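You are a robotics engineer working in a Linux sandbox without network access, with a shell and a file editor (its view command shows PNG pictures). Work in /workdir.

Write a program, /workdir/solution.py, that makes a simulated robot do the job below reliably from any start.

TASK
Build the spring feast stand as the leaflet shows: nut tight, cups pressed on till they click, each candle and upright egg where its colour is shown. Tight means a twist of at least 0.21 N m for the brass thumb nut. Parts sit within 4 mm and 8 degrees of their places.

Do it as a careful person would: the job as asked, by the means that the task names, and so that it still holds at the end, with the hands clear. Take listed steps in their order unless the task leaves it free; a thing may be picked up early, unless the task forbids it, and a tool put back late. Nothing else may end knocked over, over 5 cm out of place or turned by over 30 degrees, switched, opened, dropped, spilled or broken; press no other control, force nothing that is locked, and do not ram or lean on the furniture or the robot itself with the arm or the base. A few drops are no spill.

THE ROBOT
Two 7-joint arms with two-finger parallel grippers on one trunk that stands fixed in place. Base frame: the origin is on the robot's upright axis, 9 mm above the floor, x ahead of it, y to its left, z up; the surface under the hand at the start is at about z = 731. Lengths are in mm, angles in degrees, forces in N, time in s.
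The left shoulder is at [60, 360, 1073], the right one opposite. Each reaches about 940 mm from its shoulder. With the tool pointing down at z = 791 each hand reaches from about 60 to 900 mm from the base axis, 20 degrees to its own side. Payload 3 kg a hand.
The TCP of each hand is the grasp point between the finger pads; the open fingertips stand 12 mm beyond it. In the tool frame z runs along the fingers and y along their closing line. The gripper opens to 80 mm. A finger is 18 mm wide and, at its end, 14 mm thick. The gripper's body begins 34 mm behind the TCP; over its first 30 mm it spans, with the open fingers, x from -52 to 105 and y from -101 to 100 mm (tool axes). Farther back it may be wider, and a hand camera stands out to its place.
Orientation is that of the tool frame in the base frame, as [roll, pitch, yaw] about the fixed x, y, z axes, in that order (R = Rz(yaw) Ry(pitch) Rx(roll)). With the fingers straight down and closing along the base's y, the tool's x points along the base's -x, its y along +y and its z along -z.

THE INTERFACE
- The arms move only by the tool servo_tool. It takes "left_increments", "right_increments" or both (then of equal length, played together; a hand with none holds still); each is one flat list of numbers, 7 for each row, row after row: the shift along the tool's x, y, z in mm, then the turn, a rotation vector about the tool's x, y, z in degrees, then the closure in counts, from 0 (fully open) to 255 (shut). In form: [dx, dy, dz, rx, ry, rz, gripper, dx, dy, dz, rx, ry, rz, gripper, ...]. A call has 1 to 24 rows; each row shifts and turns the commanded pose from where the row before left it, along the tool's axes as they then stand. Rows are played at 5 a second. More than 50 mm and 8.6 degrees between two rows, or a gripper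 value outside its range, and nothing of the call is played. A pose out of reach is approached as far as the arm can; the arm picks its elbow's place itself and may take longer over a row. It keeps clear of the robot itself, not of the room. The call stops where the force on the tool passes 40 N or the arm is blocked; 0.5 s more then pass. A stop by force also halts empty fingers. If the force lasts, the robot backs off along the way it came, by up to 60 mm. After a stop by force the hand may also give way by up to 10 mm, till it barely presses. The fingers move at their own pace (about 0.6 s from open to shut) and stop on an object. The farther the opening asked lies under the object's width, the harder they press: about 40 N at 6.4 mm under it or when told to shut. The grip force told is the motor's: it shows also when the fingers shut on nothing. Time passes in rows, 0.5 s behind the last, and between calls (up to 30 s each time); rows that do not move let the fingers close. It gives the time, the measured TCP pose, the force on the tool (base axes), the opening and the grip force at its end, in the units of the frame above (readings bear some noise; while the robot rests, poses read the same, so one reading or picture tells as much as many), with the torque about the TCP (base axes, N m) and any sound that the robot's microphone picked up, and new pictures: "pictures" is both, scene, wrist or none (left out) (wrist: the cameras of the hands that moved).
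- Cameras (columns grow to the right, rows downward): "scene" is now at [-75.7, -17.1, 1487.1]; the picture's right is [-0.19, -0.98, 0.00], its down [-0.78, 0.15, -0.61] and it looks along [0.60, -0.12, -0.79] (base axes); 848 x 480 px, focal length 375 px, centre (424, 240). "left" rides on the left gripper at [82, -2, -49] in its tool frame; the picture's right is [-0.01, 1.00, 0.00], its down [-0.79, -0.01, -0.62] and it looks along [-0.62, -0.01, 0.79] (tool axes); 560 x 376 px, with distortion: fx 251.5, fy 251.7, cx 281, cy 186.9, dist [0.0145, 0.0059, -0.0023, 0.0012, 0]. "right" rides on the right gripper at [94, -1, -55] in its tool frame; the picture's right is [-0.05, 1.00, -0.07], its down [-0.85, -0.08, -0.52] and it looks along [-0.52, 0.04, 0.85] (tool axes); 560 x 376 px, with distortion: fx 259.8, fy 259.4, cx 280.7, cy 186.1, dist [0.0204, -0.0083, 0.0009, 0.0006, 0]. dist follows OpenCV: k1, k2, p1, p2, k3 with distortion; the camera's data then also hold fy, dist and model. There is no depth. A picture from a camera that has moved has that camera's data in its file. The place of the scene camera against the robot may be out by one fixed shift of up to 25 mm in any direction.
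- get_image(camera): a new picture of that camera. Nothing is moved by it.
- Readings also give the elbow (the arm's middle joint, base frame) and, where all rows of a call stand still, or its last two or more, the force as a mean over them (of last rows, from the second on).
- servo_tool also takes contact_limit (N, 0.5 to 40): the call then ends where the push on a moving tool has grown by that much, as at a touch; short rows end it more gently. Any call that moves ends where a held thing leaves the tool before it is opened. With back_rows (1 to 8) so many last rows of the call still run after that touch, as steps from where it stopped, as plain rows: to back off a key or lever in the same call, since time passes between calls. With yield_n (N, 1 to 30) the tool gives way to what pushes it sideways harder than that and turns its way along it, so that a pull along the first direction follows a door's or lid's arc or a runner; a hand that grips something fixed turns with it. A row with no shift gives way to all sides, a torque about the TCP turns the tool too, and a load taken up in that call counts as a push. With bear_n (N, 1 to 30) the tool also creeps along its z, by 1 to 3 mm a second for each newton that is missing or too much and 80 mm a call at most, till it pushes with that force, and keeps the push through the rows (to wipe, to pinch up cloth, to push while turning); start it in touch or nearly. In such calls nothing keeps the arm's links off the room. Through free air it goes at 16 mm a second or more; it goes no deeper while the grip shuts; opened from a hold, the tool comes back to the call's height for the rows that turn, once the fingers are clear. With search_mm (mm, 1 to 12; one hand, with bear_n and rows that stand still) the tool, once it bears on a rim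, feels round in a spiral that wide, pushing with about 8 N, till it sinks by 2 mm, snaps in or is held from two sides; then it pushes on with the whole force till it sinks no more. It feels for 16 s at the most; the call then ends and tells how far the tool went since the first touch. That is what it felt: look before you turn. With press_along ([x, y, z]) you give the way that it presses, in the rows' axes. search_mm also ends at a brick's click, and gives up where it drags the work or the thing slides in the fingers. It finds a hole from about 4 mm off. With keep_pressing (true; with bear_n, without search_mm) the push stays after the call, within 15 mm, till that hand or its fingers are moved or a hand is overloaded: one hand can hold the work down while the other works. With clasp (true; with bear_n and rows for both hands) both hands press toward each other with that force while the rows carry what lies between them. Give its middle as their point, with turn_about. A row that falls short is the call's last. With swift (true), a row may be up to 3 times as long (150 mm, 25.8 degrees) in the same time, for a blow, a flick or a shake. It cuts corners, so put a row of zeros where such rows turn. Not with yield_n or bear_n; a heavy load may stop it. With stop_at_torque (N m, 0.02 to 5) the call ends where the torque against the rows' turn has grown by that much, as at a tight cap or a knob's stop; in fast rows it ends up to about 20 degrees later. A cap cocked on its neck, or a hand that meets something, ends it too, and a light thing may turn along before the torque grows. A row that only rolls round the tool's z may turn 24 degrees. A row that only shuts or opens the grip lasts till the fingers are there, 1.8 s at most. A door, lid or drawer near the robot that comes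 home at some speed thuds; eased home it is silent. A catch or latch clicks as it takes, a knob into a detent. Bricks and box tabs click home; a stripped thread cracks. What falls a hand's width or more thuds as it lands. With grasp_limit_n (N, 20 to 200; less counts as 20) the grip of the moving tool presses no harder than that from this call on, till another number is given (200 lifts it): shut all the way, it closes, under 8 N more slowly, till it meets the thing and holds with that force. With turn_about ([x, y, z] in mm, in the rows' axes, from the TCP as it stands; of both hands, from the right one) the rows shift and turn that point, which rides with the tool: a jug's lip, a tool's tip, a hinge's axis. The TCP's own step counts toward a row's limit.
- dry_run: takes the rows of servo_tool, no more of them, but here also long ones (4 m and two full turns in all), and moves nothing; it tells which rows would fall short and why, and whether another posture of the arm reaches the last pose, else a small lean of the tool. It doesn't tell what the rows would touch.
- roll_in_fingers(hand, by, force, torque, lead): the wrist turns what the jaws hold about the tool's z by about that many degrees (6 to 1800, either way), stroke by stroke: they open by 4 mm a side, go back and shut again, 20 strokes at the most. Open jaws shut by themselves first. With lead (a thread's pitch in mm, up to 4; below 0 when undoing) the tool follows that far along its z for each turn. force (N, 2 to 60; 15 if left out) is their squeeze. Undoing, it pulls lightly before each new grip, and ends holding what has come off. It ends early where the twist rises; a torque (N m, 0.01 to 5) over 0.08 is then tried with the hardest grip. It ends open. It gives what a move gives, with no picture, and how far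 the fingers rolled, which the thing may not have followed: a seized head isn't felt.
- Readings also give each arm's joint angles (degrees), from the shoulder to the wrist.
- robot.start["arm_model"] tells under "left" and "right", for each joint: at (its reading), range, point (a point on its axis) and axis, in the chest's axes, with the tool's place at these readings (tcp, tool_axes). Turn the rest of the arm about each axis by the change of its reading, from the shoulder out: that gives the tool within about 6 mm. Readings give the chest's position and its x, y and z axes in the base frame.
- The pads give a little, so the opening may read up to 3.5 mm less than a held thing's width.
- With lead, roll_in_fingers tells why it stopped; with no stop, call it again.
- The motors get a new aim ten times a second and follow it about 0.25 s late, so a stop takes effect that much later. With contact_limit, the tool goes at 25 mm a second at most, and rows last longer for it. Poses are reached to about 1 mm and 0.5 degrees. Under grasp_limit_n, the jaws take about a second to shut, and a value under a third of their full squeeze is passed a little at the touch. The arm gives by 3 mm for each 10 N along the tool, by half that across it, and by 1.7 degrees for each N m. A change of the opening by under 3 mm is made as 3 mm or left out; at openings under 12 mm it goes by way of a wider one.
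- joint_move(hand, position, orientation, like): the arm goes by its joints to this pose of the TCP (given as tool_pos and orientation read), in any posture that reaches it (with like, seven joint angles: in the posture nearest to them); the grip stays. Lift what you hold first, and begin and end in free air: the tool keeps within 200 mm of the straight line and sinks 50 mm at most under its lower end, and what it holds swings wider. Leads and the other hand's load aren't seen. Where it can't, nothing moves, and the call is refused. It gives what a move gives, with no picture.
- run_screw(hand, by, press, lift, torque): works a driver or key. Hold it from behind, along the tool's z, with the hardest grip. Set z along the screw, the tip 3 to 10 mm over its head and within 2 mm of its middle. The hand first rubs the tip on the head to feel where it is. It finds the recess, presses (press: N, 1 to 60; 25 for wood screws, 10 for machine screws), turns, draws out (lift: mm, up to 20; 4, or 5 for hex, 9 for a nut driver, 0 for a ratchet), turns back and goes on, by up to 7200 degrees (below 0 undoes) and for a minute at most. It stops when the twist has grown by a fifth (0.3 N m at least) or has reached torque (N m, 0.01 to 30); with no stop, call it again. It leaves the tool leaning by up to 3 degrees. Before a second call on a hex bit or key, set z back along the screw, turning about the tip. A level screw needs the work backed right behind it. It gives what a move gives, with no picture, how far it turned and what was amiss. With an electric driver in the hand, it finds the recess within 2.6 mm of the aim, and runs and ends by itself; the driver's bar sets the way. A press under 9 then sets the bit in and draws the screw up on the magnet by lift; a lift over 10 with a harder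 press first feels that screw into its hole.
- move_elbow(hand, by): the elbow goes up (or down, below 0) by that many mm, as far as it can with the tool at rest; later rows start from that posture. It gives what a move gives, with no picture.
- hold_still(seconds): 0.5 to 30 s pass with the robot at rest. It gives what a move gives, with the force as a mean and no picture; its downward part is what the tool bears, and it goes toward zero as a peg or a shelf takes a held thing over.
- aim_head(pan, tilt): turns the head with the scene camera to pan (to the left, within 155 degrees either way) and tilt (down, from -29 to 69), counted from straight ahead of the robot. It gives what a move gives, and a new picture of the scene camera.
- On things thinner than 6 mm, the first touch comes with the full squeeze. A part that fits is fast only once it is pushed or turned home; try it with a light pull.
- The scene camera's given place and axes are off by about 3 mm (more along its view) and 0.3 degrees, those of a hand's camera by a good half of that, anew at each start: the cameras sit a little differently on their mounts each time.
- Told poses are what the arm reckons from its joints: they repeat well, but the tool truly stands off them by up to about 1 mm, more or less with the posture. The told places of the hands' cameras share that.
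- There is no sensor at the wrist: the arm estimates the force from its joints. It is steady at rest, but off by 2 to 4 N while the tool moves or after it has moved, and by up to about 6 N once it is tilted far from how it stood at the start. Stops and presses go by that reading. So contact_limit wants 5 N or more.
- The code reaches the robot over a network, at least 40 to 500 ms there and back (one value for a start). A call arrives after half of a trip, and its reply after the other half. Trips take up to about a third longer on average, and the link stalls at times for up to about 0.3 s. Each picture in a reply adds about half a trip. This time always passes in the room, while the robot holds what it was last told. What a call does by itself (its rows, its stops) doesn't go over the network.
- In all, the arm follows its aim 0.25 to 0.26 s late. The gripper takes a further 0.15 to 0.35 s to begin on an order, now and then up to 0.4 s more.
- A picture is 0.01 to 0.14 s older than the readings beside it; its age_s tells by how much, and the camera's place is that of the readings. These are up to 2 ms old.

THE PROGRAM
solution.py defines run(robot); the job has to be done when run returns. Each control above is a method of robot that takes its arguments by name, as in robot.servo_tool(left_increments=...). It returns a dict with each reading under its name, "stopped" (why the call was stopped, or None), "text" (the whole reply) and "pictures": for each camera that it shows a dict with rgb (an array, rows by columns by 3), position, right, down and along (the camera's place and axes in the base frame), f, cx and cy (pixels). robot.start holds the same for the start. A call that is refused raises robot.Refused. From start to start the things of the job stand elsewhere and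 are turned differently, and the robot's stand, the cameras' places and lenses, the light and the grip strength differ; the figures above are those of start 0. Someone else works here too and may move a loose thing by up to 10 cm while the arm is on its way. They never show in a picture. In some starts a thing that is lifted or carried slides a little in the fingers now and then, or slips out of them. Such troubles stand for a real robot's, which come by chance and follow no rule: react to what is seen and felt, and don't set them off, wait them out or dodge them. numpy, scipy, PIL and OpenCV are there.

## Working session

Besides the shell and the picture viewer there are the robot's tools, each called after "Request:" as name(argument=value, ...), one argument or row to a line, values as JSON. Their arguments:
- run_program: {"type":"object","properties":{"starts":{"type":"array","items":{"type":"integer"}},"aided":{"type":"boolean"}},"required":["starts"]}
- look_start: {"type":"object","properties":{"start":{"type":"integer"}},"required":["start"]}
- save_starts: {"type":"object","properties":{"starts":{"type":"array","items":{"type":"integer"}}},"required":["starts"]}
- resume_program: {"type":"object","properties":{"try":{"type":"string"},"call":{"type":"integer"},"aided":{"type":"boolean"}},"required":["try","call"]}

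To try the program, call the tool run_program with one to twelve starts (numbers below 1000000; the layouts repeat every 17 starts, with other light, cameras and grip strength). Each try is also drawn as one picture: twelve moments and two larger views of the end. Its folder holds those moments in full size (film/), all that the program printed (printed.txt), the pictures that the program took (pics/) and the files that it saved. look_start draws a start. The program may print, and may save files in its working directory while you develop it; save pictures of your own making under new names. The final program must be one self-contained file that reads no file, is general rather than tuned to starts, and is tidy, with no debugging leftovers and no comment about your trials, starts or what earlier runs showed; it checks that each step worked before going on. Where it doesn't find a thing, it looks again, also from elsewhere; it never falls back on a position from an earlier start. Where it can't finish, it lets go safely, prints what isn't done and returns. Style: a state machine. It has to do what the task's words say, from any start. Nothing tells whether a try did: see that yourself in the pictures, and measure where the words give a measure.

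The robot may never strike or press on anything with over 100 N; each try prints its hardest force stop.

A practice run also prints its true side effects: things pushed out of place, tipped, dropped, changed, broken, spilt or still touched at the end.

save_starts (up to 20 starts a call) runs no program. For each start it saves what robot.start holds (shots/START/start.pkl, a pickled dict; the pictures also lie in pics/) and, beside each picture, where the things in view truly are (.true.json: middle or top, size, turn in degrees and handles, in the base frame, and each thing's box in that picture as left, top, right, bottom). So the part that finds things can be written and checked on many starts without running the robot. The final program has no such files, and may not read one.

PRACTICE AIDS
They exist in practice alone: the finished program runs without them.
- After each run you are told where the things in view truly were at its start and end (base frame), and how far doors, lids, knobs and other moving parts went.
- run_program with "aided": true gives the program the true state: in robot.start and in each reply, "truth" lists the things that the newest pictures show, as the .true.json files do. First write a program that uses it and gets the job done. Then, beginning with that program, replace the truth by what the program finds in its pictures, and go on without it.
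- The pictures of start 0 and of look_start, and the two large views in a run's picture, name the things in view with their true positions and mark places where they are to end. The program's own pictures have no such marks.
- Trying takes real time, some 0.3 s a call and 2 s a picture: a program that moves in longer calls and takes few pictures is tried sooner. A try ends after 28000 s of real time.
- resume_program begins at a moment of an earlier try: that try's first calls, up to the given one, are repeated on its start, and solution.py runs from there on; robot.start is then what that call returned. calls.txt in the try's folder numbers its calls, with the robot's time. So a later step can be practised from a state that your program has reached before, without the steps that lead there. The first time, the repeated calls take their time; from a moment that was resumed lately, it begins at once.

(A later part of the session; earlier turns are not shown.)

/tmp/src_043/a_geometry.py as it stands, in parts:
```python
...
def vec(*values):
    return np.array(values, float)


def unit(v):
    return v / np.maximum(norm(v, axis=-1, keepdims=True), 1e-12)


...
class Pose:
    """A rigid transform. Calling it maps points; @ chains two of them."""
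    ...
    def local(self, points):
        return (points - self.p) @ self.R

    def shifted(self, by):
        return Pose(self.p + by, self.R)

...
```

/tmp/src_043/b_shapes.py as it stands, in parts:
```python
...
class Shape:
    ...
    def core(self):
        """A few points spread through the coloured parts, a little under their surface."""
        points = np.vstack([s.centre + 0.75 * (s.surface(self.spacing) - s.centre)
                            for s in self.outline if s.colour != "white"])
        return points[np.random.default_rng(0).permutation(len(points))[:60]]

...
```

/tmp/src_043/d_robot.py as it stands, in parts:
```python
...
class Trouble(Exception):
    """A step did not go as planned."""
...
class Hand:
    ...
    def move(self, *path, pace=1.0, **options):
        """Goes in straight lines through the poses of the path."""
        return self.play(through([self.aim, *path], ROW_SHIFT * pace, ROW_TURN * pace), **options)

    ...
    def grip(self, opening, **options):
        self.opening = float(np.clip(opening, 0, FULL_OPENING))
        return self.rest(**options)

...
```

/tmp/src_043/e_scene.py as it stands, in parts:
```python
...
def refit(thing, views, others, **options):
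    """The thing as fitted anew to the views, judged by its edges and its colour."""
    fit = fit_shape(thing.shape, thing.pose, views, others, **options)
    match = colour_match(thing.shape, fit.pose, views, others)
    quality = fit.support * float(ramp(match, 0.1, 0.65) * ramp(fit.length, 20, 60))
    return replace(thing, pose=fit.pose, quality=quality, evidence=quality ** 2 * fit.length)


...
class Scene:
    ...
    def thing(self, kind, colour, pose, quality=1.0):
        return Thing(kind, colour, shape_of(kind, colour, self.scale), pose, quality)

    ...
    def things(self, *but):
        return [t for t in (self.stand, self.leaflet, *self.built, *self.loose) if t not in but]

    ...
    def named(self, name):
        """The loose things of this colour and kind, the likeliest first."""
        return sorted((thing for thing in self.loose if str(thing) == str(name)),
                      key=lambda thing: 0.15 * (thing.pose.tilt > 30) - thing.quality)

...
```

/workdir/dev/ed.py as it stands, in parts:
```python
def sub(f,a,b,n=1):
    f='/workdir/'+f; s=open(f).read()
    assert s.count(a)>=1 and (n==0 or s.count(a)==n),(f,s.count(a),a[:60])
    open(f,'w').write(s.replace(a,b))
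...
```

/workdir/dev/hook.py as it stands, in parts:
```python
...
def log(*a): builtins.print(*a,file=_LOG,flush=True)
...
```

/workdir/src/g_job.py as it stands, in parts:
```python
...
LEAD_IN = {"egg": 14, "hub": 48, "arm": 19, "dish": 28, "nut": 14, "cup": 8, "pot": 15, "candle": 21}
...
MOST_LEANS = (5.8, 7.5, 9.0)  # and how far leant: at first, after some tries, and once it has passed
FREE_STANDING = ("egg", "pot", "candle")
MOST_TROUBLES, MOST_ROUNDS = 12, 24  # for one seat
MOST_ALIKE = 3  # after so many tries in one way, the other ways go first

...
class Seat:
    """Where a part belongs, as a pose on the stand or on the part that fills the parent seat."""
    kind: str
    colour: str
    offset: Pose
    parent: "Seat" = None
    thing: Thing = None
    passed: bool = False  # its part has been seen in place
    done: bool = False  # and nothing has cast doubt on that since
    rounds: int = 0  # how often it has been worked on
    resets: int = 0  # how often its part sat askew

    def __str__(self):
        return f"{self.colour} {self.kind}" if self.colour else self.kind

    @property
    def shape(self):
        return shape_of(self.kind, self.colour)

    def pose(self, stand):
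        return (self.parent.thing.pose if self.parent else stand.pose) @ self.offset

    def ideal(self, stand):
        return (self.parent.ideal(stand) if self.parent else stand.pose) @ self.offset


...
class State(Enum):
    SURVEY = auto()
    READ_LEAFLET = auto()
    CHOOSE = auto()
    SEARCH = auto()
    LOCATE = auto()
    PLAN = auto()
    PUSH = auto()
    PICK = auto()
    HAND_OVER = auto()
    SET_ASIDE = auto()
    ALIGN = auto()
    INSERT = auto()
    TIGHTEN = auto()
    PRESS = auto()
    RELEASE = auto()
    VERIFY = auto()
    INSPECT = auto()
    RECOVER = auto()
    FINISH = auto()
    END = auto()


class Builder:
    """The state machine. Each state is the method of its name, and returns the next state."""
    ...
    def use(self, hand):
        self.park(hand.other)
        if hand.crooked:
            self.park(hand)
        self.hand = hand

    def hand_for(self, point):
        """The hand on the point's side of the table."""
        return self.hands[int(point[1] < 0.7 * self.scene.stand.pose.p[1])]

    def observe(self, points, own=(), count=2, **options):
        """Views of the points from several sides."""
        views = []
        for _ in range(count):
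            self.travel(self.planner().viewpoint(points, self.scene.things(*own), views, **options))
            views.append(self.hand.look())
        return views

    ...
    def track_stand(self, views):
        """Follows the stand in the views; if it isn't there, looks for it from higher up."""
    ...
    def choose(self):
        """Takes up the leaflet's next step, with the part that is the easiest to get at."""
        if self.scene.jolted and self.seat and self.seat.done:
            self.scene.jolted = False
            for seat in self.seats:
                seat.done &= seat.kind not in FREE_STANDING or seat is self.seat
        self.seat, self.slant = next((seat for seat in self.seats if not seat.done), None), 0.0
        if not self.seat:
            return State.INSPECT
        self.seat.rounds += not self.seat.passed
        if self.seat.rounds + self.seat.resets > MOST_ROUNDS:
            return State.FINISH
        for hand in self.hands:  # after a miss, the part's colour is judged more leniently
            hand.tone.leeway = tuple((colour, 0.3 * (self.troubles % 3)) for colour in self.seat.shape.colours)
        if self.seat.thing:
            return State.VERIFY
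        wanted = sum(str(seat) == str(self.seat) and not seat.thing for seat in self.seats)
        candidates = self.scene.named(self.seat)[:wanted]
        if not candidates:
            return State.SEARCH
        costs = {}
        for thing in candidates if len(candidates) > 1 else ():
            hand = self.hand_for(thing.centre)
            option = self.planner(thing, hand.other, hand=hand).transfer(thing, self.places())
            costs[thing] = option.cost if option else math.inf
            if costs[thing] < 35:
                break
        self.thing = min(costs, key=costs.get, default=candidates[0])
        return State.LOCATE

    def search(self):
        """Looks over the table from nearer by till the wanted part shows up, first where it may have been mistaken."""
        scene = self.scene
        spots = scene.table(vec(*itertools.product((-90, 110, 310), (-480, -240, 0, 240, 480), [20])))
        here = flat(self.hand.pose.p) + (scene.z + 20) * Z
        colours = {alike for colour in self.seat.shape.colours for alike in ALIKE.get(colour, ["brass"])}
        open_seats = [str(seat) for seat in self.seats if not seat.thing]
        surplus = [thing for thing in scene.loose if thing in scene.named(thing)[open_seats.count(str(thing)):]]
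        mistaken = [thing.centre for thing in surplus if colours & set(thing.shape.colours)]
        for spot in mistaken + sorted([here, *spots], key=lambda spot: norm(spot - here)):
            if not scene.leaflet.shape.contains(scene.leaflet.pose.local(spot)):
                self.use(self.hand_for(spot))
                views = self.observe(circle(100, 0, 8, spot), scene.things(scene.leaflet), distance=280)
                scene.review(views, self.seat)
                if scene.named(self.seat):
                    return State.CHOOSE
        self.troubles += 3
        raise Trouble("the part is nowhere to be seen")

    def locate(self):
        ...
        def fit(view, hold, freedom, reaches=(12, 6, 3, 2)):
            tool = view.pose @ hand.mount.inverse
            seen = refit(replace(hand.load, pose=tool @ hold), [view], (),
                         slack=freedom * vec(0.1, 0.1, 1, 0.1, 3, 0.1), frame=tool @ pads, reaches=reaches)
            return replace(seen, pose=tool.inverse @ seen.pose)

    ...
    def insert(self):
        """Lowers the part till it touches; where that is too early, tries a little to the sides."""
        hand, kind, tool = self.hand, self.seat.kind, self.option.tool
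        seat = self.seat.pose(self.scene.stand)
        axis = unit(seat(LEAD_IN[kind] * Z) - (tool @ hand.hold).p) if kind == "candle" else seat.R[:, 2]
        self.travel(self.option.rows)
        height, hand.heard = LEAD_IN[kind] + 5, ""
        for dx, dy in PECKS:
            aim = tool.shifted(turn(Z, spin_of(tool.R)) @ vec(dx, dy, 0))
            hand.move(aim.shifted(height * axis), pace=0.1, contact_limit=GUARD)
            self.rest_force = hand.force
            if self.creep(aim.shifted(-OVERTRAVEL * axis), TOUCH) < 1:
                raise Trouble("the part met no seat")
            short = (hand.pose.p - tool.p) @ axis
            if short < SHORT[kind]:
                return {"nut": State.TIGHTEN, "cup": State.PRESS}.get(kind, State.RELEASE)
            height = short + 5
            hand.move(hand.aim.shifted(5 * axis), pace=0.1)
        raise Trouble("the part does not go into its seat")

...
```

```bash
cd /workdir && python3 - <<'EOF'
import sys; sys.path.insert(0,'dev')
from ed import sub
f='src/g_job.py'
sub(f,'''    rounds: int = 0  # how often it has been worked on
''','''    suspect: bool = False  # a part that is missing may have dropped into it
    rounds: int = 0  # how often it has been worked on
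''')
sub(f,'''    SEARCH = auto()
''','''    CHECK_SEAT = auto()
    SEARCH = auto()
''')
sub(f,'''        wanted = sum(str(seat) == str(self.seat) and not seat.thing for seat in self.seats)
        candidates = self.scene.named(self.seat)[:wanted]
        if not candidates:
''','''        empty = [seat for seat in self.seats if str(seat) == str(self.seat) and not seat.thing]
        candidates, suspects = self.scene.named(self.seat)[:len(empty)], [seat for seat in empty if seat.suspect]
        if suspects and len(candidates) < len(empty):
            self.seat = suspects[0]
            return State.CHECK_SEAT
        if not candidates:
''')
sub(f,'''    def search(self):
''','''    def check_seat(self):
        """Looks whether a missing part has dropped into its seat. If so, it is taken up, to be seated properly."""
        scene, seat = self.scene, self.seat
        guess = scene.thing(seat.kind, seat.colour, seat.pose(scene.stand))
        scene.loose.append(guess)  # so that the hand keeps clear of it
        self.use(self.hand_for(guess.centre))
        views = self.observe(guess.pose(guess.shape.core[:12]), [guess])
        scene.loose.remove(guess)
        self.track_stand(views)
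        starts = [seat.pose(scene.stand).shifted(height * Z) for height in range(0, LEAD_IN[seat.kind], 5)]
        self.thing = max((refit(replace(guess, pose=pose), views, scene.things(), slack=(2, 2, 3, 5, 5, 10))
                          for pose in starts), key=lambda fit: fit.quality)
        seat.suspect = self.thing.quality > 0.5
        if seat.suspect:
            scene.loose.append(self.thing)
        return State.PLAN if seat.suspect and seat.kind not in ("egg", "nut") else State.CHOOSE

    def search(self):
''')
sub(f,'''        self.troubles += 3
        raise Trouble("the part is nowhere to be seen")
''','''        self.troubles, self.seat.suspect = self.troubles + 3, True
        raise Trouble("the part is nowhere to be seen")
''')
sub(f,'''        axis = unit(seat(LEAD_IN[kind] * Z) - (tool @ hand.hold).p) if kind == "candle" else seat.R[:, 2]
''','''        axis = unit(seat(LEAD_IN[kind] * Z) - (tool @ hand.hold).p) if kind == "candle" else seat.R[:, 2]
        self.seat.suspect = True
''')
EOF
grep -n -A45 "^def fit_shape" src/c_vision.py; sed -n 110,135p src/f_plan.py
```

```text
262:def fit_shape(shape, pose, views, others=(), slack=(10, 10, 10, 20, 20, 20), reaches=(8, 5, 3, 2),
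263-              frame=None, stretch=1e-4, riders=()):
264-    """Moves the shape, and the riders with it, until their edges lie on those in the views.
265-
266-    slack is the expected error of the given pose along and about the axes of frame
267-    (by default the base's axes at the shape's middle), stretch that of its size.
268-    """
269-    frame = frame or Pose(pose(shape.centre))
270-    prior = np.diag(1 / vec(*slack[:3], *np.radians(slack[3:]), stretch, 0.1) ** 2)
271-    total, pivot, nominal = np.zeros(8), frame.p, shape
272-    riders = [(rider, pose.inverse @ place) for rider, place in riders]
273-    for reach in reaches:
274-        rows, length = [], 0.0
275-        bodies = [(shape, pose), *((rider, pose @ offset) for rider, offset in riders)]
276-        for view, body in itertools.product(views, bodies):
277-            points, normals, colours = expected_edges(view, *body, [*others, *(b for b in bodies if b is not body)])
278-            if len(points):
279-                length += len(points) * edge_spacing(view, *body)
280-                uv = view.project(points)
281-                slope = np.column_stack([np.sum((view.project(points + 0.1 * axis) - uv) * normals, 1) / 0.1
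282-                                         for axis in frame.R.T])
283-                lever = (points - pivot) @ frame.R
284-                rows.append(np.column_stack([slope, np.cross(lever, slope), np.sum(lever * slope, 1), np.ones(len(uv)),
285-                                             *find_edges(view, uv, normals, colours, reach)]))
286-        if not rows:
287-            return Fit(pose, 0.0, 0)
288-        rows = np.vstack(rows)
289-        jacobian, offset, clarity = rows[:, :8], rows[:, 8], rows[:, 9]
290-        step = np.zeros(8)
291-        for width in (reach, reach / 2, reach / 3, reach / 4):
292-            weight = clarity / (1 + ((offset - jacobian @ step) / width) ** 2) ** 2
293-            step = np.linalg.solve(jacobian.T * weight @ jacobian + prior, jacobian.T * weight @ offset - prior @ total)
294-        total[:7] += step[:7]
295-        pose = pose.turned(turn(frame.R @ np.degrees(step[3:6])), pivot)
296-        pose = pose.shifted(frame.R @ step[:3] + step[6] * (pose.p - pivot))
297-        pivot = pivot + frame.R @ step[:3]
298-        if stretch > 1e-3:
299-            shape = nominal.scaled(1 + total[6])
300-    in_place = ramp(np.abs(offset - jacobian @ step), 1.4, 0.7) * ramp(clarity, 0.1, 0.5)
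301-    return Fit(pose, float(in_place.mean()), length, 1 + total[6])
302-
303-
SYMMETRY = {"hub": 90, "arm": 360}  # the other parts are round
LEANS = (0, 12, 24, 35, 43, 50)
WIDE_SPARE, NARROW_SPARE = 18.0, 10.0  # by how much the open fingers are wider than the part


def same_poses(kind, pose):
    """The poses in which the part looks as it does in this one."""
    first = heading(pose.R[2]) if kind not in SYMMETRY else 0
    return [pose @ level(ORIGIN, first + spin) for spin in range(0, 360, SYMMETRY.get(kind, 10))]


@dataclass
class Grasp:
    cost: float
    tool: Pose  # in the part's frame
    width: float
    hover: float = 40.0  # how far back the fingers are clear of the part


@lru_cache(maxsize=None)
def grasps(kind, shape, scale, makeshift):
    """The grasps of a part, cheapest first. A part that is screwed or pressed on has to be held straight for it."""
    slants = {by: by for by in (LEANS[:1] if kind in ("nut", "cup") else LEANS)}
    if makeshift:
        slants = {by: abs(wrap(by, 90)) for by in range(0, 50 if kind in SYMMETRY else 155, 15)}
    found, leans = [], {side * by for by in slants for side in (1, -1)}
```

```bash
cd /workdir && python3 - <<'EOF'
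import sys; sys.path.insert(0,'dev')
from ed import sub
f='src/g_job.py'
sub(f,'''        if seat.suspect:
            scene.loose.append(self.thing)
        return State.PLAN if seat.suspect and seat.kind not in ("egg", "nut") else State.CHOOSE
''','''        if not seat.suspect:
            return State.CHOOSE
        scene.loose.append(self.thing)
        return State.PLAN
''')
sub(f,'''        if suspects and len(candidates) < len(empty):
''','''        if suspects and len(candidates) < len(empty) and self.seat.kind in RAISED:
''')
sub(f,'''FREE_STANDING = ("egg", "pot", "candle")
''','''FREE_STANDING = ("egg", "pot", "candle")
RAISED = ("hub", "arm", "dish", "cup", "candle")  # in their seats, these are higher up than the search looks
''')
EOF
cat > /tmp/drop.py <<'EOF'
_DONE=set(); _RS=np.random.default_rng()
def _dropper(name):
    o=getattr(Builder,name)
    def f(s):
        k=s.seat.kind; h=s.hand
        if k in RAISED and k not in _DONE and h.load and (k in('hub','dish') or _RS.random()<0.5):
            _DONE.add(k); up=_RS.uniform(0.2,1.15)*LEAD_IN[k]; log('!! DROP',k,'%.0f'%up)
            h.move(h.aim.shifted(up*Z),pace=0.1); h.grip(h.held_width+7); h.move(h.aim@Pose(-32*Z),pace=0.15); h.grip(0); raise Exception('no drop')
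        return o(s)
    setattr(Builder,name,f)
_dropper('release'); _dropper('press')
_vf=Builder.verify
def _vf2(s):
    r=_vf(s); seat=s.seat
    c=[x for x in _TR['now'] if seat.kind=='candle' and seat.colour+' feast' in x['name']]
    if c: log('@@',seat.colour,*['%.1f'%v for v in seat.ideal(s.scene.stand).local(vec(*c[0]['centre']))-s.scene.scale*42*Z],c[0]['tilt'])
    return r
Builder.verify=_vf2
EOF
./mk "$(cat /tmp/drop.py)"
```

```text
(no output)
```

Request:
run_program(
  starts=[64,66,78,79,80,82],
  aided=true,
)

```text
start 64: the program ran to its end; ended at 1501 s after 862 calls; force stops 0; side effects: none; picture: runs/048_start64/film.png
truly, at the start (base frame, mm): copper feast stand middle [551.0, -120.0, 810.0], turned -97.0 degrees; walnut hub block middle [422.0, 200.0, 763.0], turned -163.0 degrees; copper top dish middle [475.0, 324.0, 767.0], turned 132.0 degrees; ribboned wheat pot middle [370.0, -64.0, 788.0], turned -4.0 degrees; brass candle arm middle [681.0, 213.0, 767.0], turned -105.0 degrees; red feast candle middle [616.0, -425.0, 796.0], turned 131.0 degrees; red wooden egg middle [490.0, -609.0, 770.0], turned 119.0 degrees; brass candle arm middle [626.0, 391.0, 758.0], turned 174.0 degrees; blue feast candle middle [589.0, -363.0, 796.0], turned -13.0 degrees; blue wooden egg middle [308.0, -497.0, 770.0], turned 33.0 degrees; brass candle arm middle [625.0, 252.0, 767.0], turned -148.0 degrees; green feast candle middle [578.0, -522.0, 796.0], turned 35.0 degrees; green wooden egg middle [503.0, -388.0, 781.0], turned 123.0 degrees; brass candle arm middle [547.0, 141.0, 767.0], turned 113.0 degrees; yellow feast candle middle [594.0, -314.0, 796.0], turned -29.0 degrees; yellow wooden egg middle [508.0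, -456.0, 781.0], turned -45.0 degrees
truly, at the end (base frame, mm): copper feast stand middle [549.0, -121.0, 810.0], turned -97.0 degrees; walnut hub block middle [549.0, -120.0, 839.0], turned -97.0 degrees; copper top dish middle [549.0, -121.0, 864.0], turned 94.0 degrees; ribboned wheat pot middle [549.0, -121.0, 908.0], turned -3.0 degrees; brass candle arm middle [490.0, -112.0, 848.0], turned 173.0 degrees; red feast candle middle [538.0, -217.0, 914.0], turned 143.0 degrees; red wooden egg middle [617.0, -67.0, 777.0], turned 134.0 degrees; brass candle arm middle [542.0, -179.0, 848.0], turned -97.0 degrees; blue feast candle middle [646.0, -133.0, 913.0], turned -45.0 degrees; blue wooden egg middle [496.0, -53.0, 777.0], turned -137.0 degrees; brass candle arm middle [608.0, -128.0, 848.0], turned -7.0 degrees; green feast candle middle [561.0, -23.0, 913.0], turned 67.0 degrees; green wooden egg middle [481.0, -174.0, 777.0], turned 103.0 degrees; brass candle arm middle [557.0, -61.0, 848.0], turned 83.0 degrees; yellow feast candle middle [453.0, -108.0, 914.0], turned -3.0 degrees; yellow wooden egg middle [603.0, -188.0, 777.0], turned -8.0 degrees
The feast stand is built.

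start 66: the program ran to its end; ended at 1926 s after 988 calls; force stops 5, the hardest at 88 N; side effects: none; picture: runs/048_start66/film.png
truly, at the start (base frame, mm): copper feast stand middle [485.0, 140.0, 801.0], turned -87.0 degrees; walnut hub block middle [377.0, 385.0, 757.0], turned 129.0 degrees; copper top dish middle [398.0, 481.0, 761.0], turned 30.0 degrees; ribboned wheat pot middle [282.0, 482.0, 781.0], turned -110.0 degrees; brass candle arm middle [562.0, 486.0, 761.0], turned -37.0 degrees; red feast candle middle [595.0, -148.0, 788.0], turned 88.0 degrees; red wooden egg middle [702.0, -241.0, 764.0], turned 179.0 degrees; brass candle arm middle [462.0, 630.0, 753.0], turned 134.0 degrees; blue feast candle middle [598.0, -190.0, 788.0], turned -48.0 degrees; blue wooden egg middle [305.0, 127.0, 764.0], turned -1.0 degrees; brass candle arm middle [724.0, 447.0, 753.0], turned 34.0 degrees; green feast candle middle [607.0, -317.0, 788.0], turned 114.0 degrees; green wooden egg middle [509.0, -197.0, 774.0], turned -112.0 degrees; brass candle arm middle [643.0, 220.0, 753.0], turned 87.0 degrees; yellow feast candle middle [598.0, -233.0, 788.0], turned -5.0 degrees; yellow wooden egg middle [514.0, -260.0, 774.0], turned 129.0 degrees
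truly, at the end (base frame, mm): copper feast stand middle [697.0, 50.0, 801.0], turned -28.0 degrees; copper top dish middle [698.0, 51.0, 851.0], turned 78.0 degrees; ribboned wheat pot middle [282.0, 482.0, 781.0], turned -110.0 degrees; brass candle arm middle [747.0, 25.0, 837.0], turned -28.0 degrees; red feast candle middle [584.0, -165.0, 757.0], turned -81.0 degrees; red wooden egg middle [672.0, 131.0, 771.0], turned -70.0 degrees; brass candle arm middle [724.0, 99.0, 836.0], turned 62.0 degrees; blue feast candle middle [609.0, -249.0, 788.0], turned -62.0 degrees; blue wooden egg middle [636.0, 103.0, 762.0], turned 170.0 degrees; brass candle arm middle [672.0, 2.0, 837.0], turned -118.0 degrees; green feast candle middle [597.0, -375.0, 788.0], turned 100.0 degrees; green wooden egg middle [719.0, -22.0, 770.0], turned -5.0 degrees; brass candle arm middle [649.0, 76.0, 836.0], turned 152.0 degrees; yellow feast candle middle [555.0, -263.0, 757.0], turned -170.0 degrees; yellow wooden egg middle [771.0, 72.0, 770.0], turned 162.0 degrees; brass thumb nut middle [697.0, 50.0, 858.0], turned -78.0 degrees
Not done: cup, cup, cup, cup, pot, blue

start 78: the program ran to its end; ended at 2785 s after 1498 calls; force stops 0; side effects: none; picture: runs/048_start78/film.png
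truly, at the start (base frame, mm): copper feast stand middle [495.0, 27.0, 796.0], turned -76.0 degrees; walnut hub block middle [386.0, 295.0, 750.0], turned 118.0 degrees; copper top dish middle [403.0, 417.0, 754.0], turned 154.0 degrees; ribboned wheat pot middle [534.0, 385.0, 784.0], turned -13.0 degrees; brass candle arm middle [652.0, 469.0, 745.0], turned 112.0 degrees; red feast candle middle [630.0, -376.0, 782.0], turned 25.0 degrees; red wooden egg middle [531.0, -341.0, 768.0], turned -57.0 degrees; brass candle arm middle [673.0, 163.0, 745.0], turned -91.0 degrees; blue feast candle middle [593.0, -198.0, 782.0], turned -116.0 degrees; blue wooden egg middle [317.0, -38.0, 757.0], turned -14.0 degrees; brass candle arm middle [732.0, 384.0, 745.0], turned 173.0 degrees; green feast candle middle [596.0, -260.0, 782.0], turned 147.0 degrees; green wooden egg middle [435.0, -327.0, 766.0], turned 146.0 degrees; brass candle arm middle [451.0, 212.0, 754.0], turned 172.0 degrees; yellow feast candle middle [602.0, -342.0, 782.0], turned -7.0 degrees; yellow wooden egg middle [525.0, -275.0, 768.0], turned -149.0 degrees
truly, at the end (base frame, mm): copper feast stand middle [507.0, 7.0, 796.0], turned -80.0 degrees; walnut hub block middle [507.0, 6.0, 825.0], turned -171.0 degrees; copper top dish middle [403.0, 417.0, 754.0], turned 154.0 degrees; ribboned wheat pot middle [534.0, 385.0, 784.0], turned -13.0 degrees; brass candle arm middle [499.0, 64.0, 834.0], turned 99.0 degrees; red feast candle middle [630.0, -376.0, 782.0], turned 25.0 degrees; red wooden egg middle [556.0, 76.0, 764.0], turned -83.0 degrees; brass candle arm middle [517.0, -51.0, 834.0], turned -81.0 degrees; blue feast candle middle [593.0, -199.0, 782.0], turned -116.0 degrees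; blue wooden egg middle [438.0, 55.0, 764.0], turned -102.0 degrees; brass candle arm middle [565.0, 15.0, 832.0], turned 9.0 degrees; green feast candle middle [597.0, -261.0, 782.0], turned 147.0 degrees; green wooden egg middle [459.0, -63.0, 764.0], turned 161.0 degrees; brass candle arm middle [664.0, 537.0, 745.0], turned 60.0 degrees; yellow feast candle middle [602.0, -342.0, 782.0], turned -7.0 degrees; yellow wooden egg middle [577.0, -41.0, 764.0], turned -154.0 degrees
Not done: arm, dish, nut, cup, cup, cup,

start 79: the program ran to its end; ended at 1704 s after 850 calls; force stops 0; side effects: none; picture: runs/048_start79/film.png
truly, at the start (base frame, mm): copper feast stand middle [550.0, 81.0, 807.0], turned -96.0 degrees; walnut hub block middle [401.0, 346.0, 760.0], turned -154.0 degrees; copper top dish middle [424.0, 444.0, 764.0], turned -86.0 degrees; ribboned wheat pot middle [342.0, 172.0, 785.0], turned -89.0 degrees; brass candle arm middle [656.0, 518.0, 755.0], turned 114.0 degrees; red feast candle middle [648.0, -358.0, 793.0], turned -57.0 degrees; red wooden egg middle [749.0, -363.0, 767.0], turned -149.0 degrees; brass candle arm middle [688.0, 190.0, 755.0], turned -79.0 degrees; blue feast candle middle [628.0, -269.0, 793.0], turned 3.0 degrees; blue wooden egg middle [518.0, -90.0, 776.0], turned -115.0 degrees; brass candle arm middle [346.0, 564.0, 755.0], turned 32.0 degrees; green feast candle middle [656.0, -128.0, 793.0], turned 93.0 degrees; green wooden egg middle [558.0, -191.0, 779.0], turned -155.0 degrees; brass candle arm middle [411.0, 269.0, 763.0], turned 69.0 degrees; yellow feast candle middle [650.0, -224.0, 793.0], turned 49.0 degrees; yellow wooden egg middle [555.0, -259.0, 779.0],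 turned 158.0 degrees
truly, at the end (base frame, mm): copper feast stand middle [550.0, 80.0, 807.0], turned -96.0 degrees; walnut hub block middle [550.0, 80.0, 836.0], turned -96.0 degrees; copper top dish middle [551.0, 80.0, 860.0], turned -125.0 degrees; ribboned wheat pot middle [551.0, 81.0, 904.0], turned -89.0 degrees; brass candle arm middle [491.0, 86.0, 845.0], turned 174.0 degrees; red feast candle middle [540.0, -16.0, 910.0], turned -35.0 degrees; red wooden egg middle [617.0, 135.0, 775.0], turned -180.0 degrees; brass candle arm middle [544.0, 21.0, 845.0], turned -96.0 degrees; blue feast candle middle [648.0, 70.0, 909.0], turned 5.0 degrees; blue wooden egg middle [496.0, 147.0, 775.0], turned -120.0 degrees; brass candle arm middle [609.0, 74.0, 845.0], turned -6.0 degrees; green feast candle middle [561.0, 177.0, 909.0], turned 104.0 degrees; green wooden egg middle [483.0, 26.0, 775.0], turned -94.0 degrees; brass candle arm middle [557.0, 139.0, 845.0], turned 84.0 degrees; yellow feast candle middle [453.0, 90.0, 909.0], turned 76.0 degrees; yellow wooden egg middle [604.0, 14.0, 775.0], turned 151.0 degrees
The feast stand is built.

start 80: the program ran to its end; ended at 2317 s after 1367 calls; force stops 0; side effects: none; picture: runs/048_start80/film.png
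truly, at the start (base frame, mm): copper feast stand middle [576.0, -26.0, 797.0], turned -96.0 degrees; walnut hub block middle [449.0, 273.0, 751.0], turned 73.0 degrees; copper top dish middle [478.0, 376.0, 755.0], turned 88.0 degrees; ribboned wheat pot middle [667.0, 156.0, 784.0], turned -94.0 degrees; brass candle arm middle [840.0, 299.0, 747.0], turned 19.0 degrees; red feast candle middle [645.0, -279.0, 783.0], turned 151.0 degrees; red wooden egg middle [531.0, -494.0, 758.0], turned -148.0 degrees; brass candle arm middle [744.0, 191.0, 747.0], turned 97.0 degrees; blue feast candle middle [665.0, -220.0, 783.0], turned -154.0 degrees; blue wooden egg middle [745.0, -299.0, 758.0], turned -76.0 degrees; brass candle arm middle [728.0, 411.0, 749.0], turned -5.0 degrees; green feast candle middle [692.0, -417.0, 783.0], turned 109.0 degrees; green wooden egg middle [591.0, -364.0, 769.0], turned -26.0 degrees; brass candle arm middle [452.0, 467.0, 747.0], turned 34.0 degrees; yellow feast candle middle [693.0, -330.0, 783.0], turned -132.0 degrees; yellow wooden egg middle [583.0, -298.0, 769.0], turned 147.0 degrees
truly, at the end (base frame, mm): copper feast stand middle [576.0, -26.0, 797.0], turned -96.0 degrees; walnut hub block middle [576.0, -26.0, 825.0], turned -7.0 degrees; copper top dish middle [577.0, -26.0, 849.0], turned 89.0 degrees; ribboned wheat pot middle [577.0, -27.0, 891.0], turned -110.0 degrees; brass candle arm middle [583.0, 31.0, 833.0], turned 83.0 degrees; red feast candle middle [566.0, -120.0, 896.0], turned 171.0 degrees; red wooden egg middle [641.0, 27.0, 765.0], turned -53.0 degrees; brass candle arm middle [519.0, -19.0, 833.0], turned 173.0 degrees; blue feast candle middle [670.0, -38.0, 897.0], turned -166.0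 degrees; blue wooden egg middle [524.0, 39.0, 765.0], turned 95.0 degrees; green feast candle middle [588.0, 69.0, 896.0], turned 141.0 degrees; green wooden egg middle [511.0, -78.0, 765.0], turned -69.0 degrees; brass candle arm middle [633.0, -33.0, 834.0], turned -7.0 degrees; yellow feast candle middle [482.0, -15.0, 896.0], turned -106.0 degrees; yellow wooden egg middle [629.0, -91.0, 765.0], turned 162.0 degrees; brass candle cup middle [565.0, -118.0, 859.0], turned 126.0 degrees
The feast stand is built.

start 82: the program ran to its end; ended at 2181 s after 1033 calls; force stops 0; side effects: none; picture: runs/048_start82/film.png
truly, at the start (base frame, mm): copper feast stand middle [484.0, 116.0, 805.0], turned -101.0 degrees; walnut hub block middle [332.0, 377.0, 761.0], turned -143.0 degrees; copper top dish middle [336.0, 493.0, 764.0], turned 137.0 degrees; ribboned wheat pot middle [311.0, 204.0, 784.0], turned 153.0 degrees; brass candle arm middle [639.0, 581.0, 756.0], turned -52.0 degrees; red feast candle middle [568.0, -120.0, 791.0], turned -159.0 degrees; red wooden egg middle [700.0, -263.0, 767.0], turned -56.0 degrees; brass candle arm middle [479.0, 265.0, 756.0], turned -172.0 degrees; yellow feast candle middle [611.0, -224.0, 791.0], turned -17.0 degrees; yellow wooden egg middle [525.0, -248.0, 778.0], turned -35.0 degrees; brass candle arm middle [397.0, 627.0, 756.0], turned -91.0 degrees; green feast candle middle [611.0, -273.0, 791.0], turned -154.0 degrees; green wooden egg middle [508.0, -187.0, 777.0], turned 9.0 degrees; brass candle arm middle [394.0, 338.0, 765.0], turned -2.0 degrees; blue feast candle middle [579.0, -173.0, 791.0], turned 125.0 degrees; blue wooden egg middle [725.0, -198.0, 767.0],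 turned 172.0 degrees
truly, at the end (base frame, mm): copper feast stand middle [484.0, 111.0, 805.0], turned -100.0 degrees; walnut hub block middle [485.0, 111.0, 832.0], turned -101.0 degrees; copper top dish middle [484.0, 111.0, 854.0], turned 79.0 degrees; ribboned wheat pot middle [484.0, 111.0, 896.0], turned 151.0 degrees; red wooden egg middle [551.0, 157.0, 774.0], turned 158.0 degrees; brass candle arm middle [430.0, 121.0, 840.0], turned 169.0 degrees; yellow wooden egg middle [439.0, 178.0, 774.0], turned -116.0 degrees; brass candle arm middle [495.0, 166.0, 840.0], turned 79.0 degrees; green feast candle middle [502.0, 202.0, 900.0], turned -117.0 degrees; green wooden egg middle [418.0, 66.0, 774.0], turned 32.0 degrees; brass candle arm middle [539.0, 101.0, 840.0], turned -11.0 degrees; blue feast candle middle [395.0, 128.0, 901.0], turned 101.0 degrees; blue wooden egg middle [530.0, 45.0, 774.0], turned -179.0 degrees; brass candle cup middle [573.0, 95.0, 865.0], turned 91.0 degrees; brass candle cup middle [396.0, 128.0, 865.0], turned -127.0 degrees; brass candle cup middle [468.0, 22.0, 864.0], turned -73.0 degrees
The feast stand is built.
```

```bash
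cd /workdir && for d in runs/048_*; do echo "== $d"; grep -E "^(@@|!!|CHECK_SEAT|SEARCH)" $d/log.txt | cut -c1-90 | paste -sd'|'; done
```

```text
== runs/048_start64
!! aim_head no such method|!! DROP hub 49|!! release (hub): the hub slipped out of the fingers|!! locate (hub): the part is not where it was|CHECK_SEAT hub #170 t426|!! DROP arm 8|!! release (arm): the arm slipped out of the fingers|!! locate (arm): the part is not where it was|CHECK_SEAT arm #314 t693|!! DROP dish 11|!! release (dish): the dish slipped out of the fingers|CHECK_SEAT dish #362 t781|!! DROP cup 3|!! press (cup): the cup slipped out of the fingers|CHECK_SEAT cup #603 t1525|!! DROP candle 6|!! release (blue candle): the blue candle slipped out of the fingers|CHECK_SEAT blue candle #735 t1854|@@ blue 3.2 -1.2 -2.2 2|@@ green 2.8 -0.7 -2.2 2|@@ yellow 1.3 -0.7 -1.2 1|@@ red 2.5 1.7 -1.2 2|!! The feast stand is built.
== runs/048_start66
!! read_leaflet (start): the stand is not where it was|!! pick (hub): the part is not where it was|!! pick (hub): the fingers missed the part|!! pick (hub): the fingers missed the part|!! DROP hub 32|!! release (hub): the hub slipped out of the fingers|CHECK_SEAT hub #231 t625|!! DROP arm 14|!! release (arm): the arm slipped out of the fingers|CHECK_SEAT arm #280 t756|!! DROP dish 18|!! release (dish): the dish slipped out of the fingers|CHECK_SEAT dish #465 t1168|!! DROP cup 8|!! release (cup): the cup slipped out of the fingers|CHECK_SEAT cup #670 t1856|!! align (cup): the cup slipped out of the fingers|CHECK_SEAT cup #684 t1890|!! check_seat (cup): the stand is not where it was|CHECK_SEAT cup #696 t1912|!! pick (cup): the cup slipped out of the fingers|!! insert (cup): the part does not go into its seat|!! insert (cup): the part does not go into its seat|CHECK_SEAT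 cup #867 t2512|!! pick (cup): the cup slipped out of the fingers|CHECK_SEAT cup #886 t2559|!! align (cup): the cup slipped out of the fingers|!! recover (cup): the stand is not where it was|CHECK_SEAT cup #918 t2643|!! align (cup): the cup slipped out of the fingers|CHECK_SEAT cup #941 t2706|!! check_seat (cup): the stand is not where it was|CHECK_SEAT cup #954 t2728|!! check_seat (cup): the stand is not where it was|CHECK_SEAT cup #977 t2780|!! check_seat (cup): the stand is not where it was|!! Not done: cup, cup, cup, cup, pot, blue candle, green candle, yellow candle, red candle
== runs/048_start78
!! aim_head no such method|!! insert (blue egg): the part does not go into its seat|!! insert (blue egg): the part does not go into its seat|!! pick (hub): the part is not where it was|!! locate (hub): the part is not where it was|!! DROP hub 20|!! release (hub): the hub slipped out of the fingers|CHECK_SEAT hub #325 t775|!! DROP arm 21|!! release (arm): the arm slipped out of the fingers|!! insert (arm): the part does not go into its seat|!! insert (arm): the part does not go into its seat|CHECK_SEAT arm #571 t1431|!! insert (arm): the part does not go into its seat|!! insert (arm): the part does not go into its seat|!! insert (arm): the part does not go into its seat|!! insert (arm): the part does not go into its seat|!! insert (arm): the part does not go into its seat|!! insert (arm): the part does not go into its seat|!! insert (arm): the part does not go into its seat|!! insert (arm): the part does not go into its seat|!! insert (arm): the part does not go into its seat|!! insert (arm): the part does not go into its seat|!! insert (arm): the part does not go into its seat|!! insert (arm): the part does not go into its seat|!! locate (arm): the part is not where it was|!!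 Not done: arm, dish, nut, cup, cup, cup, cup, pot, blue candle, green candle, yellow ca
== runs/048_start79
!! aim_head no such method|!! DROP hub 25|!! release (hub): the hub slipped out of the fingers|CHECK_SEAT hub #160 t466|!! DROP arm 16|!! release (arm): the arm slipped out of the fingers|CHECK_SEAT arm #208 t559|!! DROP dish 22|!! release (dish): the dish slipped out of the fingers|CHECK_SEAT dish #338 t840|!! DROP cup 8|!! press (cup): the cup slipped out of the fingers|CHECK_SEAT cup #558 t1551|!! DROP candle 18|!! release (blue candle): the blue candle slipped out of the fingers|CHECK_SEAT blue candle #716 t1986|@@ blue 2.6 -0.4 -2.6 2|@@ green 3.2 -0.5 -2.6 2|@@ yellow 3.2 -0.3 -2.6 2|@@ red 1.9 -0.3 -1.6 1|!! The feast stand is built.
== runs/048_start80
!! aim_head no such method|!! pick (blue egg): the part is not where it was|!! locate (blue egg): the part is not where it was|!! insert (blue egg): the part does not go into its seat|!! insert (blue egg): the part does not go into its seat|!! The blue egg sits askew, and is set anew.|!! DROP hub 52|!! release (hub): the hub slipped out of the fingers|CHECK_SEAT hub #357 t859|!! DROP arm 11|!! release (arm): the arm slipped out of the fingers|!! insert (arm): the part does not go into its seat|!! insert (arm): the part does not go into its seat|CHECK_SEAT arm #552 t1250|!! DROP dish 32|!! release (dish): the dish slipped out of the fingers|!! locate (dish): the part is not where it was|CHECK_SEAT dish #726 t1623|!! DROP cup 8|!! press (cup): the cup slipped out of the fingers|CHECK_SEAT cup #966 t2326|!! DROP candle 4|!! release (blue candle): the blue candle slipped out of the fingers|CHECK_SEAT blue candle #1096 t2636|!! insert (blue candle): the part does not go into its seat|!! insert (blue candle): the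 part does not go into its seat|@@ blue 1.8 -1.4 -1.7 1|@@ green 4.5 0.6 -2.7 2|@@ yellow 3.3 -2.0 -2.7 2|@@ red 1.9 0.2 -2.7 2|!! The feast stand is built.
== runs/048_start82
!! DROP hub 13|!! release (hub): the hub slipped out of the fingers|CHECK_SEAT hub #162 t483|!! DROP arm 4|!! release (arm): the arm slipped out of the fingers|!! insert (arm): the part does not go into its seat|!! insert (arm): the part does not go into its seat|!! locate (arm): the part is not where it was|!! locate (arm): the part is not where it was|!! locate (arm): the part is not where it was|CHECK_SEAT arm #447 t1180|!! DROP dish 27|!! release (dish): the dish slipped out of the fingers|!! locate (dish): the part is not where it was|CHECK_SEAT dish #506 t1337|!! pick (nut): the hand met something on its way to the part|!! DROP cup 9|!! press (cup): the cup slipped out of the fingers|CHECK_SEAT cup #736 t2160|!! pick (cup): the part is not where it was|!! locate (cup): the part is not where it was|@@ yellow 1.0 0.0 -1.7 1|!! DROP candle 19|!! release (green candle): the green candle slipped out of the fingers|CHECK_SEAT green candle #929 t2736|@@ green 4.5 -1.1 -2.7 2|@@ blue 3.1 -1.1 -1.7 1|@@ red 2.3 1.2 -2.7 2|!! The feast stand is built.
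```

```bash
cd /workdir && f=runs/048_start78/log.txt; grep -E "^(!!|ALIGN|CHECK|SET_ASIDE|HAND_OVER|  hold|  sight|  = )|^  fit[0-9]+ r(37|38|36|39) " $f | sed -n '/DROP arm/,$p' | cut -c1-175 | head -60
```

```text
!! DROP arm 21
!! release (arm): the arm slipped out of the fingers
  = arm (449.7 212.3 755.5) tilt 6.0 q 0.86 err(-1.3 0.3 1.5) tilt 6/6 dyaw 1 | ALIGN cost 118 lean 41 spin 173
ALIGN arm #436 t1032
  hold arm ref 435 q 0.24 0.20 prior err(-0.2 -0.1 -1.5) tilt 10/9 dyaw 0
  fit57 r37 [439, 441] d (0.4 0.4 0.0) rot (-0.0 -0.0 -1.8) sup 0.87 len 1164
!! insert (arm): the part does not go into its seat
ALIGN arm #501 t1221
  hold arm ref 435 q 0.24 0.32 prior err(1.0 0.2 -4.1) tilt 35/29 dyaw -0
  fit59 r37 [503, 505] d (-0.1 -0.8 0.0) rot (-0.0 -0.0 -0.1) sup 0.79 len 1134
!! insert (arm): the part does not go into its seat
SET_ASIDE arm #566 t1416
  hold arm ref 435 q 0.24 0.72 prior err(1.6 0.6 -5.0) tilt 35/27 dyaw 0
CHECK_SEAT arm #571 t1431
  = arm (554.2 43.7 834.1) tilt 2.4 q 0.74 err(0.2 0.7 0.1) tilt 2/2 dyaw -0 | ALIGN cost 60 lean 2 spin 15
ALIGN arm #582 t1454
  hold arm ref 581 q 0.16 0.09 prior err(-0.3 0.2 -0.1) tilt 0/1 dyaw -0
  fit69 r37 [584, 586] d (-0.5 0.1 0.0) rot (0.0 -0.0 0.1) sup 0.06 len 1089
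  sight arm fit71 True q0.94 off (0.5 0.0 1.3) ideal (0.5 0.0 1.3) tilt 3.1 err(0.5 0.0 0.3) tilt 3/3 dyaw 0
  = arm (665.3 542.8 745.7) tilt 6.8 q 0.89 err(-0.7 0.8 0.7) tilt 7/6 dyaw -0 | ALIGN cost 24 lean 7 spin -90
ALIGN arm #614 t1551
  hold arm ref 613 q 0.84 0.92 prior err(0.9 0.6 -0.2) tilt 0/0 dyaw -0
  fit74 r37 [616, 618] d (-0.2 0.7 0.0) rot (-0.0 -0.0 1.5) sup 0.74 len 921
!! insert (arm): the part does not go into its seat
ALIGN arm #678 t1714
  hold arm ref 613 q 0.84 0.84 prior err(0.0 0.4 -0.3) tilt 0/1 dyaw -0
  fit76 r37 [681, 683] d (0.1 -0.2 -0.0) rot (0.0 -0.0 -3.0) sup 0.84 len 1042
!! insert (arm): the part does not go into its seat
SET_ASIDE arm #743 t1889
  hold arm ref 613 q 0.84 0.68 prior err(0.1 0.2 -0.5) tilt 0/0 dyaw -0
  = arm (665.3 539.3 745.9) tilt 6.6 q 0.82 err(-0.7 0.3 0.9) tilt 7/6 dyaw -0 | ALIGN cost 27 lean 7 spin 30
ALIGN arm #759 t1924
  hold arm ref 758 q 0.97 0.89 prior err(-0.5 0.9 -0.0) tilt 0/0 dyaw 0
  fit79 r37 [761, 763] d (-0.0 -0.4 -0.0) rot (-0.0 0.0 0.2) sup 0.78 len 1029
!! insert (arm): the part does not go into its seat
ALIGN arm #824 t2073
  hold arm ref 758 q 0.97 0.82 prior err(-0.8 -0.6 -2.5) tilt 0/3 dyaw -0
  fit81 r37 [826, 828] d (0.5 -0.1 -0.1) rot (-0.0 -0.0 -0.3) sup 0.80 len 1022
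!! insert (arm): the part does not go into its seat
SET_ASIDE arm #894 t2264
  hold arm ref 758 q 0.97 0.91 prior err(-0.2 0.2 -3.4) tilt 0/5 dyaw 0
  = arm (662.0 537.0 746.0) tilt 6.4 q 0.88 err(-0.0 1.0 1.0) tilt 6/6 dyaw -0 | ALIGN cost 34 lean 6 spin 30
ALIGN arm #910 t2313
  hold arm ref 909 q 0.91 0.88 prior err(0.2 0.3 -1.2) tilt 0/0 dyaw -0
  fit85 r37 [912, 914] d (-0.4 0.4 -0.0) rot (0.0 -0.0 -0.0) sup 0.79 len 979
!! insert (arm): the part does not go into its seat
ALIGN arm #974 t2459
  hold arm ref 909 q 0.90 0.65 0.95 0.75 0.86 0.74 0.64 0.88 0.71 0.63 0.80 prior err(-0.7 0.3 -2.8) tilt 0/3 dyaw -0 SLID (-0.4 0.1 -1.3) r-1.8 now err(-1.1 0.4 -4.1) tilt 2/
  fit87 r37 [976, 978] d (0.0 -0.2 -0.0) rot (0.0 -0.0 -0.1) sup 0.83 len 1052
!! insert (arm): the part does not go into its seat
SET_ASIDE arm #1039 t2626
  hold arm ref 979 q 0.95 0.91 prior err(-0.4 -0.3 -3.4) tilt 2/4 dyaw -0
  = arm (663.4 536.4 747.0) tilt 6.5 q 0.84 err(-0.6 1.4 2.0) tilt 6/6 dyaw 0 | ALIGN cost 39 lean 6 spin 60
ALIGN arm #1055 t2666
  hold arm ref 1054 q 0.87 0.89 prior err(0.8 0.3 -1.4) tilt 0/1 dyaw 0
  fit90 r37 [1057, 1059] d (0.3 0.3 -0.0) rot (-0.0 -0.0 1.2) sup 0.89 len 883
!! insert (arm): the part does not go into its seat
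ALIGN arm #1119 t2808
  hold arm ref 1054 q 0.88 0.39 0.76 0.43 0.77 0.57 0.36 0.78 0.46 0.37 0.71 prior err(0.2 0.4 -2.9) tilt 0/3 dyaw 0 SLID (-2.1 0.1 -1.8) r-10.7 now err(-1.9 0.5 -4.7) tilt 11
  fit92 r37 [1121, 1123] d (-0.2 -0.2 0.0) rot (-0.0 0.0 -0.4) sup 0.90 len 999
```

```bash
cd /workdir && f=runs/048_start66/log.txt; grep -B14 -A42 -m1 "DROP cup" $f | grep -v " pic$" | cut -c1-165
```

```text
  hold cup ref 651 q 0.73 0.73 prior err(-0.6 1.0 1.0) tilt 1/1 dyaw -0
  fit101 r131 [654, 656] d (-0.6 1.0 0.0) rot (0.0 0.0 -0.1) sup 0.69 len 1353
  fit102 r45 [654, 656] d (0.1 0.0 -0.0) rot (0.0 0.8 1.3) sup 0.86 len 379
INSERT cup #657 t1810
   #658 r servo 4 (458.4 162.9 898.6) F(0 -1 1) M -0.09 w 19.6 j3 23 j7 30 
   #659 r servo 4 contac=9.0 (457.8 162.3 883.3) F(-1 -1 2) M -0.09 w 19.6 j3 23 j7 31 
   #660 r servo 12 contac=6.5 (457.8 162.5 871.5) F(0 -0 4) M -0.15 w 19.6 j3 22 j7 31 {'stopped': 'stopped in row 8 (right hand): the force on the to'}
PRESS cup #660 t1819
   #661 r servo 7 bear_n=10 (457.8 162.5 871.2) F(-0 -1 10) M -0.16 w 19.6 j3 22 j7 31 
   #662 r servo 7 bear_n=20 (458.5 162.8 870.2) F(-2 -3 20) M -0.19 w 19.7 j3 22 j7 32 
   #663 r servo 7 bear_n=27 (458.9 162.2 869.2) F(-2 -5 27) M -0.19 w 19.7 j3 22 j7 31 {'heard': 'snap'}
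   #664 r servo 7 bear_n=4 (457.0 161.8 870.0) F(2 1 4) M -0.1 w 19.6 j3 22 j7 31 
   #665 r servo 1 (457.5 161.9 869.9) F(0 -0 5) M -0.17 w 19.6 j3 22 j7 31 
!! DROP cup 8
   #666 r servo 2 (457.0 161.2 873.2) F(-2 -2 -3) M -0.18 w 19.7 j3 22 j7 31 
   #667 r servo 1 (457.1 161.2 873.2) F(-2 -1 3) M -0.17 w 26.7 j3 22 j7 31 
   #668 r servo 5 (457.4 162.6 907.1) F(1 -1 0) M -0.24 w 26.7 j3 23 j7 30 
   #669 r servo 1 (457.3 162.6 907.5) F(0 -1 0) M -0.26 w 0.0 j3 23 j7 30 
!! release (cup): the cup slipped out of the fingers
RECOVER cup #669 t1855
   #670 r servo 1 (457.3 162.6 907.5) F(0 -1 0) M -0.27 w 0.0 j3 23 j7 30 
CHOOSE cup #670 t1856
CHECK_SEAT cup #670 t1856
   #671 r servo 17 (478.9 -458.5 1069.0) F(-0 -0 0) M -0.25 w 0.0 j3 -7 j7 -11 
   #672 l servo 10 (454.2 212.7 917.4) F(-3 -2 -1) M 0.14 w 34.9 j3 27 j7 17 
   #674 l servo 5 (455.0 103.4 919.0) F(-2 0 -2) M 0.06 w 34.9 j3 34 j7 34 
  fit103 r131 [673, 675] d (0.2 -0.7 -0.0) rot (-0.0 0.0 0.1) sup 0.66 len 2054
  fit104 r18 [673, 675] d (-0.4 0.8 -0.9) rot (-0.3 -0.9 1.2) sup 0.92 len 454
  fit105 r18 [673, 675] d (-0.4 0.8 -5.9) rot (-0.3 -0.9 2.7) sup 0.92 len 462
PLAN cup #675 t1865
  = cup (455.9 161.3 860.2) tilt 2.0 q 0.92 err(-0.1 0.3 -0.8) tilt 2/2 dyaw 0 | ALIGN cost 2 lean 2 spin -20
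PICK cup #675 t1865
   #676 l servo 1 (455.0 104.0 918.9) F(-2 0 -2) M 0.06 w 37.8 j3 34 j7 34 
   #677 l servo 5 (456.0 163.6 902.4) F(0 -3 0) M 0.05 w 37.8 j3 30 j7 3 
  fit106 r18 [678] d (-0.2 -0.3 0.0) rot (-0.2 -0.0 -0.3) sup 0.96 len 228
   #679 l servo 13 contac=9.0 (455.8 162.9 870.0) F(-2 -1 -1) M 0.08 w 37.8 j3 29 j7 7 
   #680 l servo 1 grasp_=200 (455.8 162.9 870.0) F(-2 -1 -1) M 0.04 w 19.6 j3 29 j7 7 
   #682 l servo 8 (455.5 162.5 920.7) F(-3 -2 -11) M -0.17 w 18.9 j3 30 j7 1 
ALIGN cup #682 t1881
   #683 l servo 6 (491.9 37.3 914.5) F(-3 -1 -1) M 0.04 w 0.0 j3 35 j7 22 {'stopped': 'stopped in row 5 (left hand): the held thing left '}
!! align (cup): the cup slipped out of the fingers
RECOVER cup #683 t1888
   #684 l servo 1 (491.8 37.5 914.4) F(-2 -1 1) M 0.01 w 0.0 j3 35 j7 22 
CHOOSE cup #684 t1890
CHECK_SEAT cup #684 t1890
   #685 l servo 6 (500.1 102.9 944.2) F(-3 -4 -0) M 0.06 w 0.0 j3 32 j7 33 
   #687 l servo 5 (455.0 213.3 918.3) F(-0 -2 2) M 0.12 w 0.0 j3 27 j7 17 
  fit107 r131 [686, 688] d (-1.7 1.9 0.0) rot (0.0 0.0 0.2) sup 0.06 len 1469
  fit108 r131 [686, 688] d (11.6 -22.5 0.0) rot (-0.0 -0.0 -1.9) sup 0.10 len 1680
   #689 l servo 13 (437.3 221.9 1007.2) F(-1 -4 -0) M 0.26 w 0.0 j3 1 j7 -62 
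```

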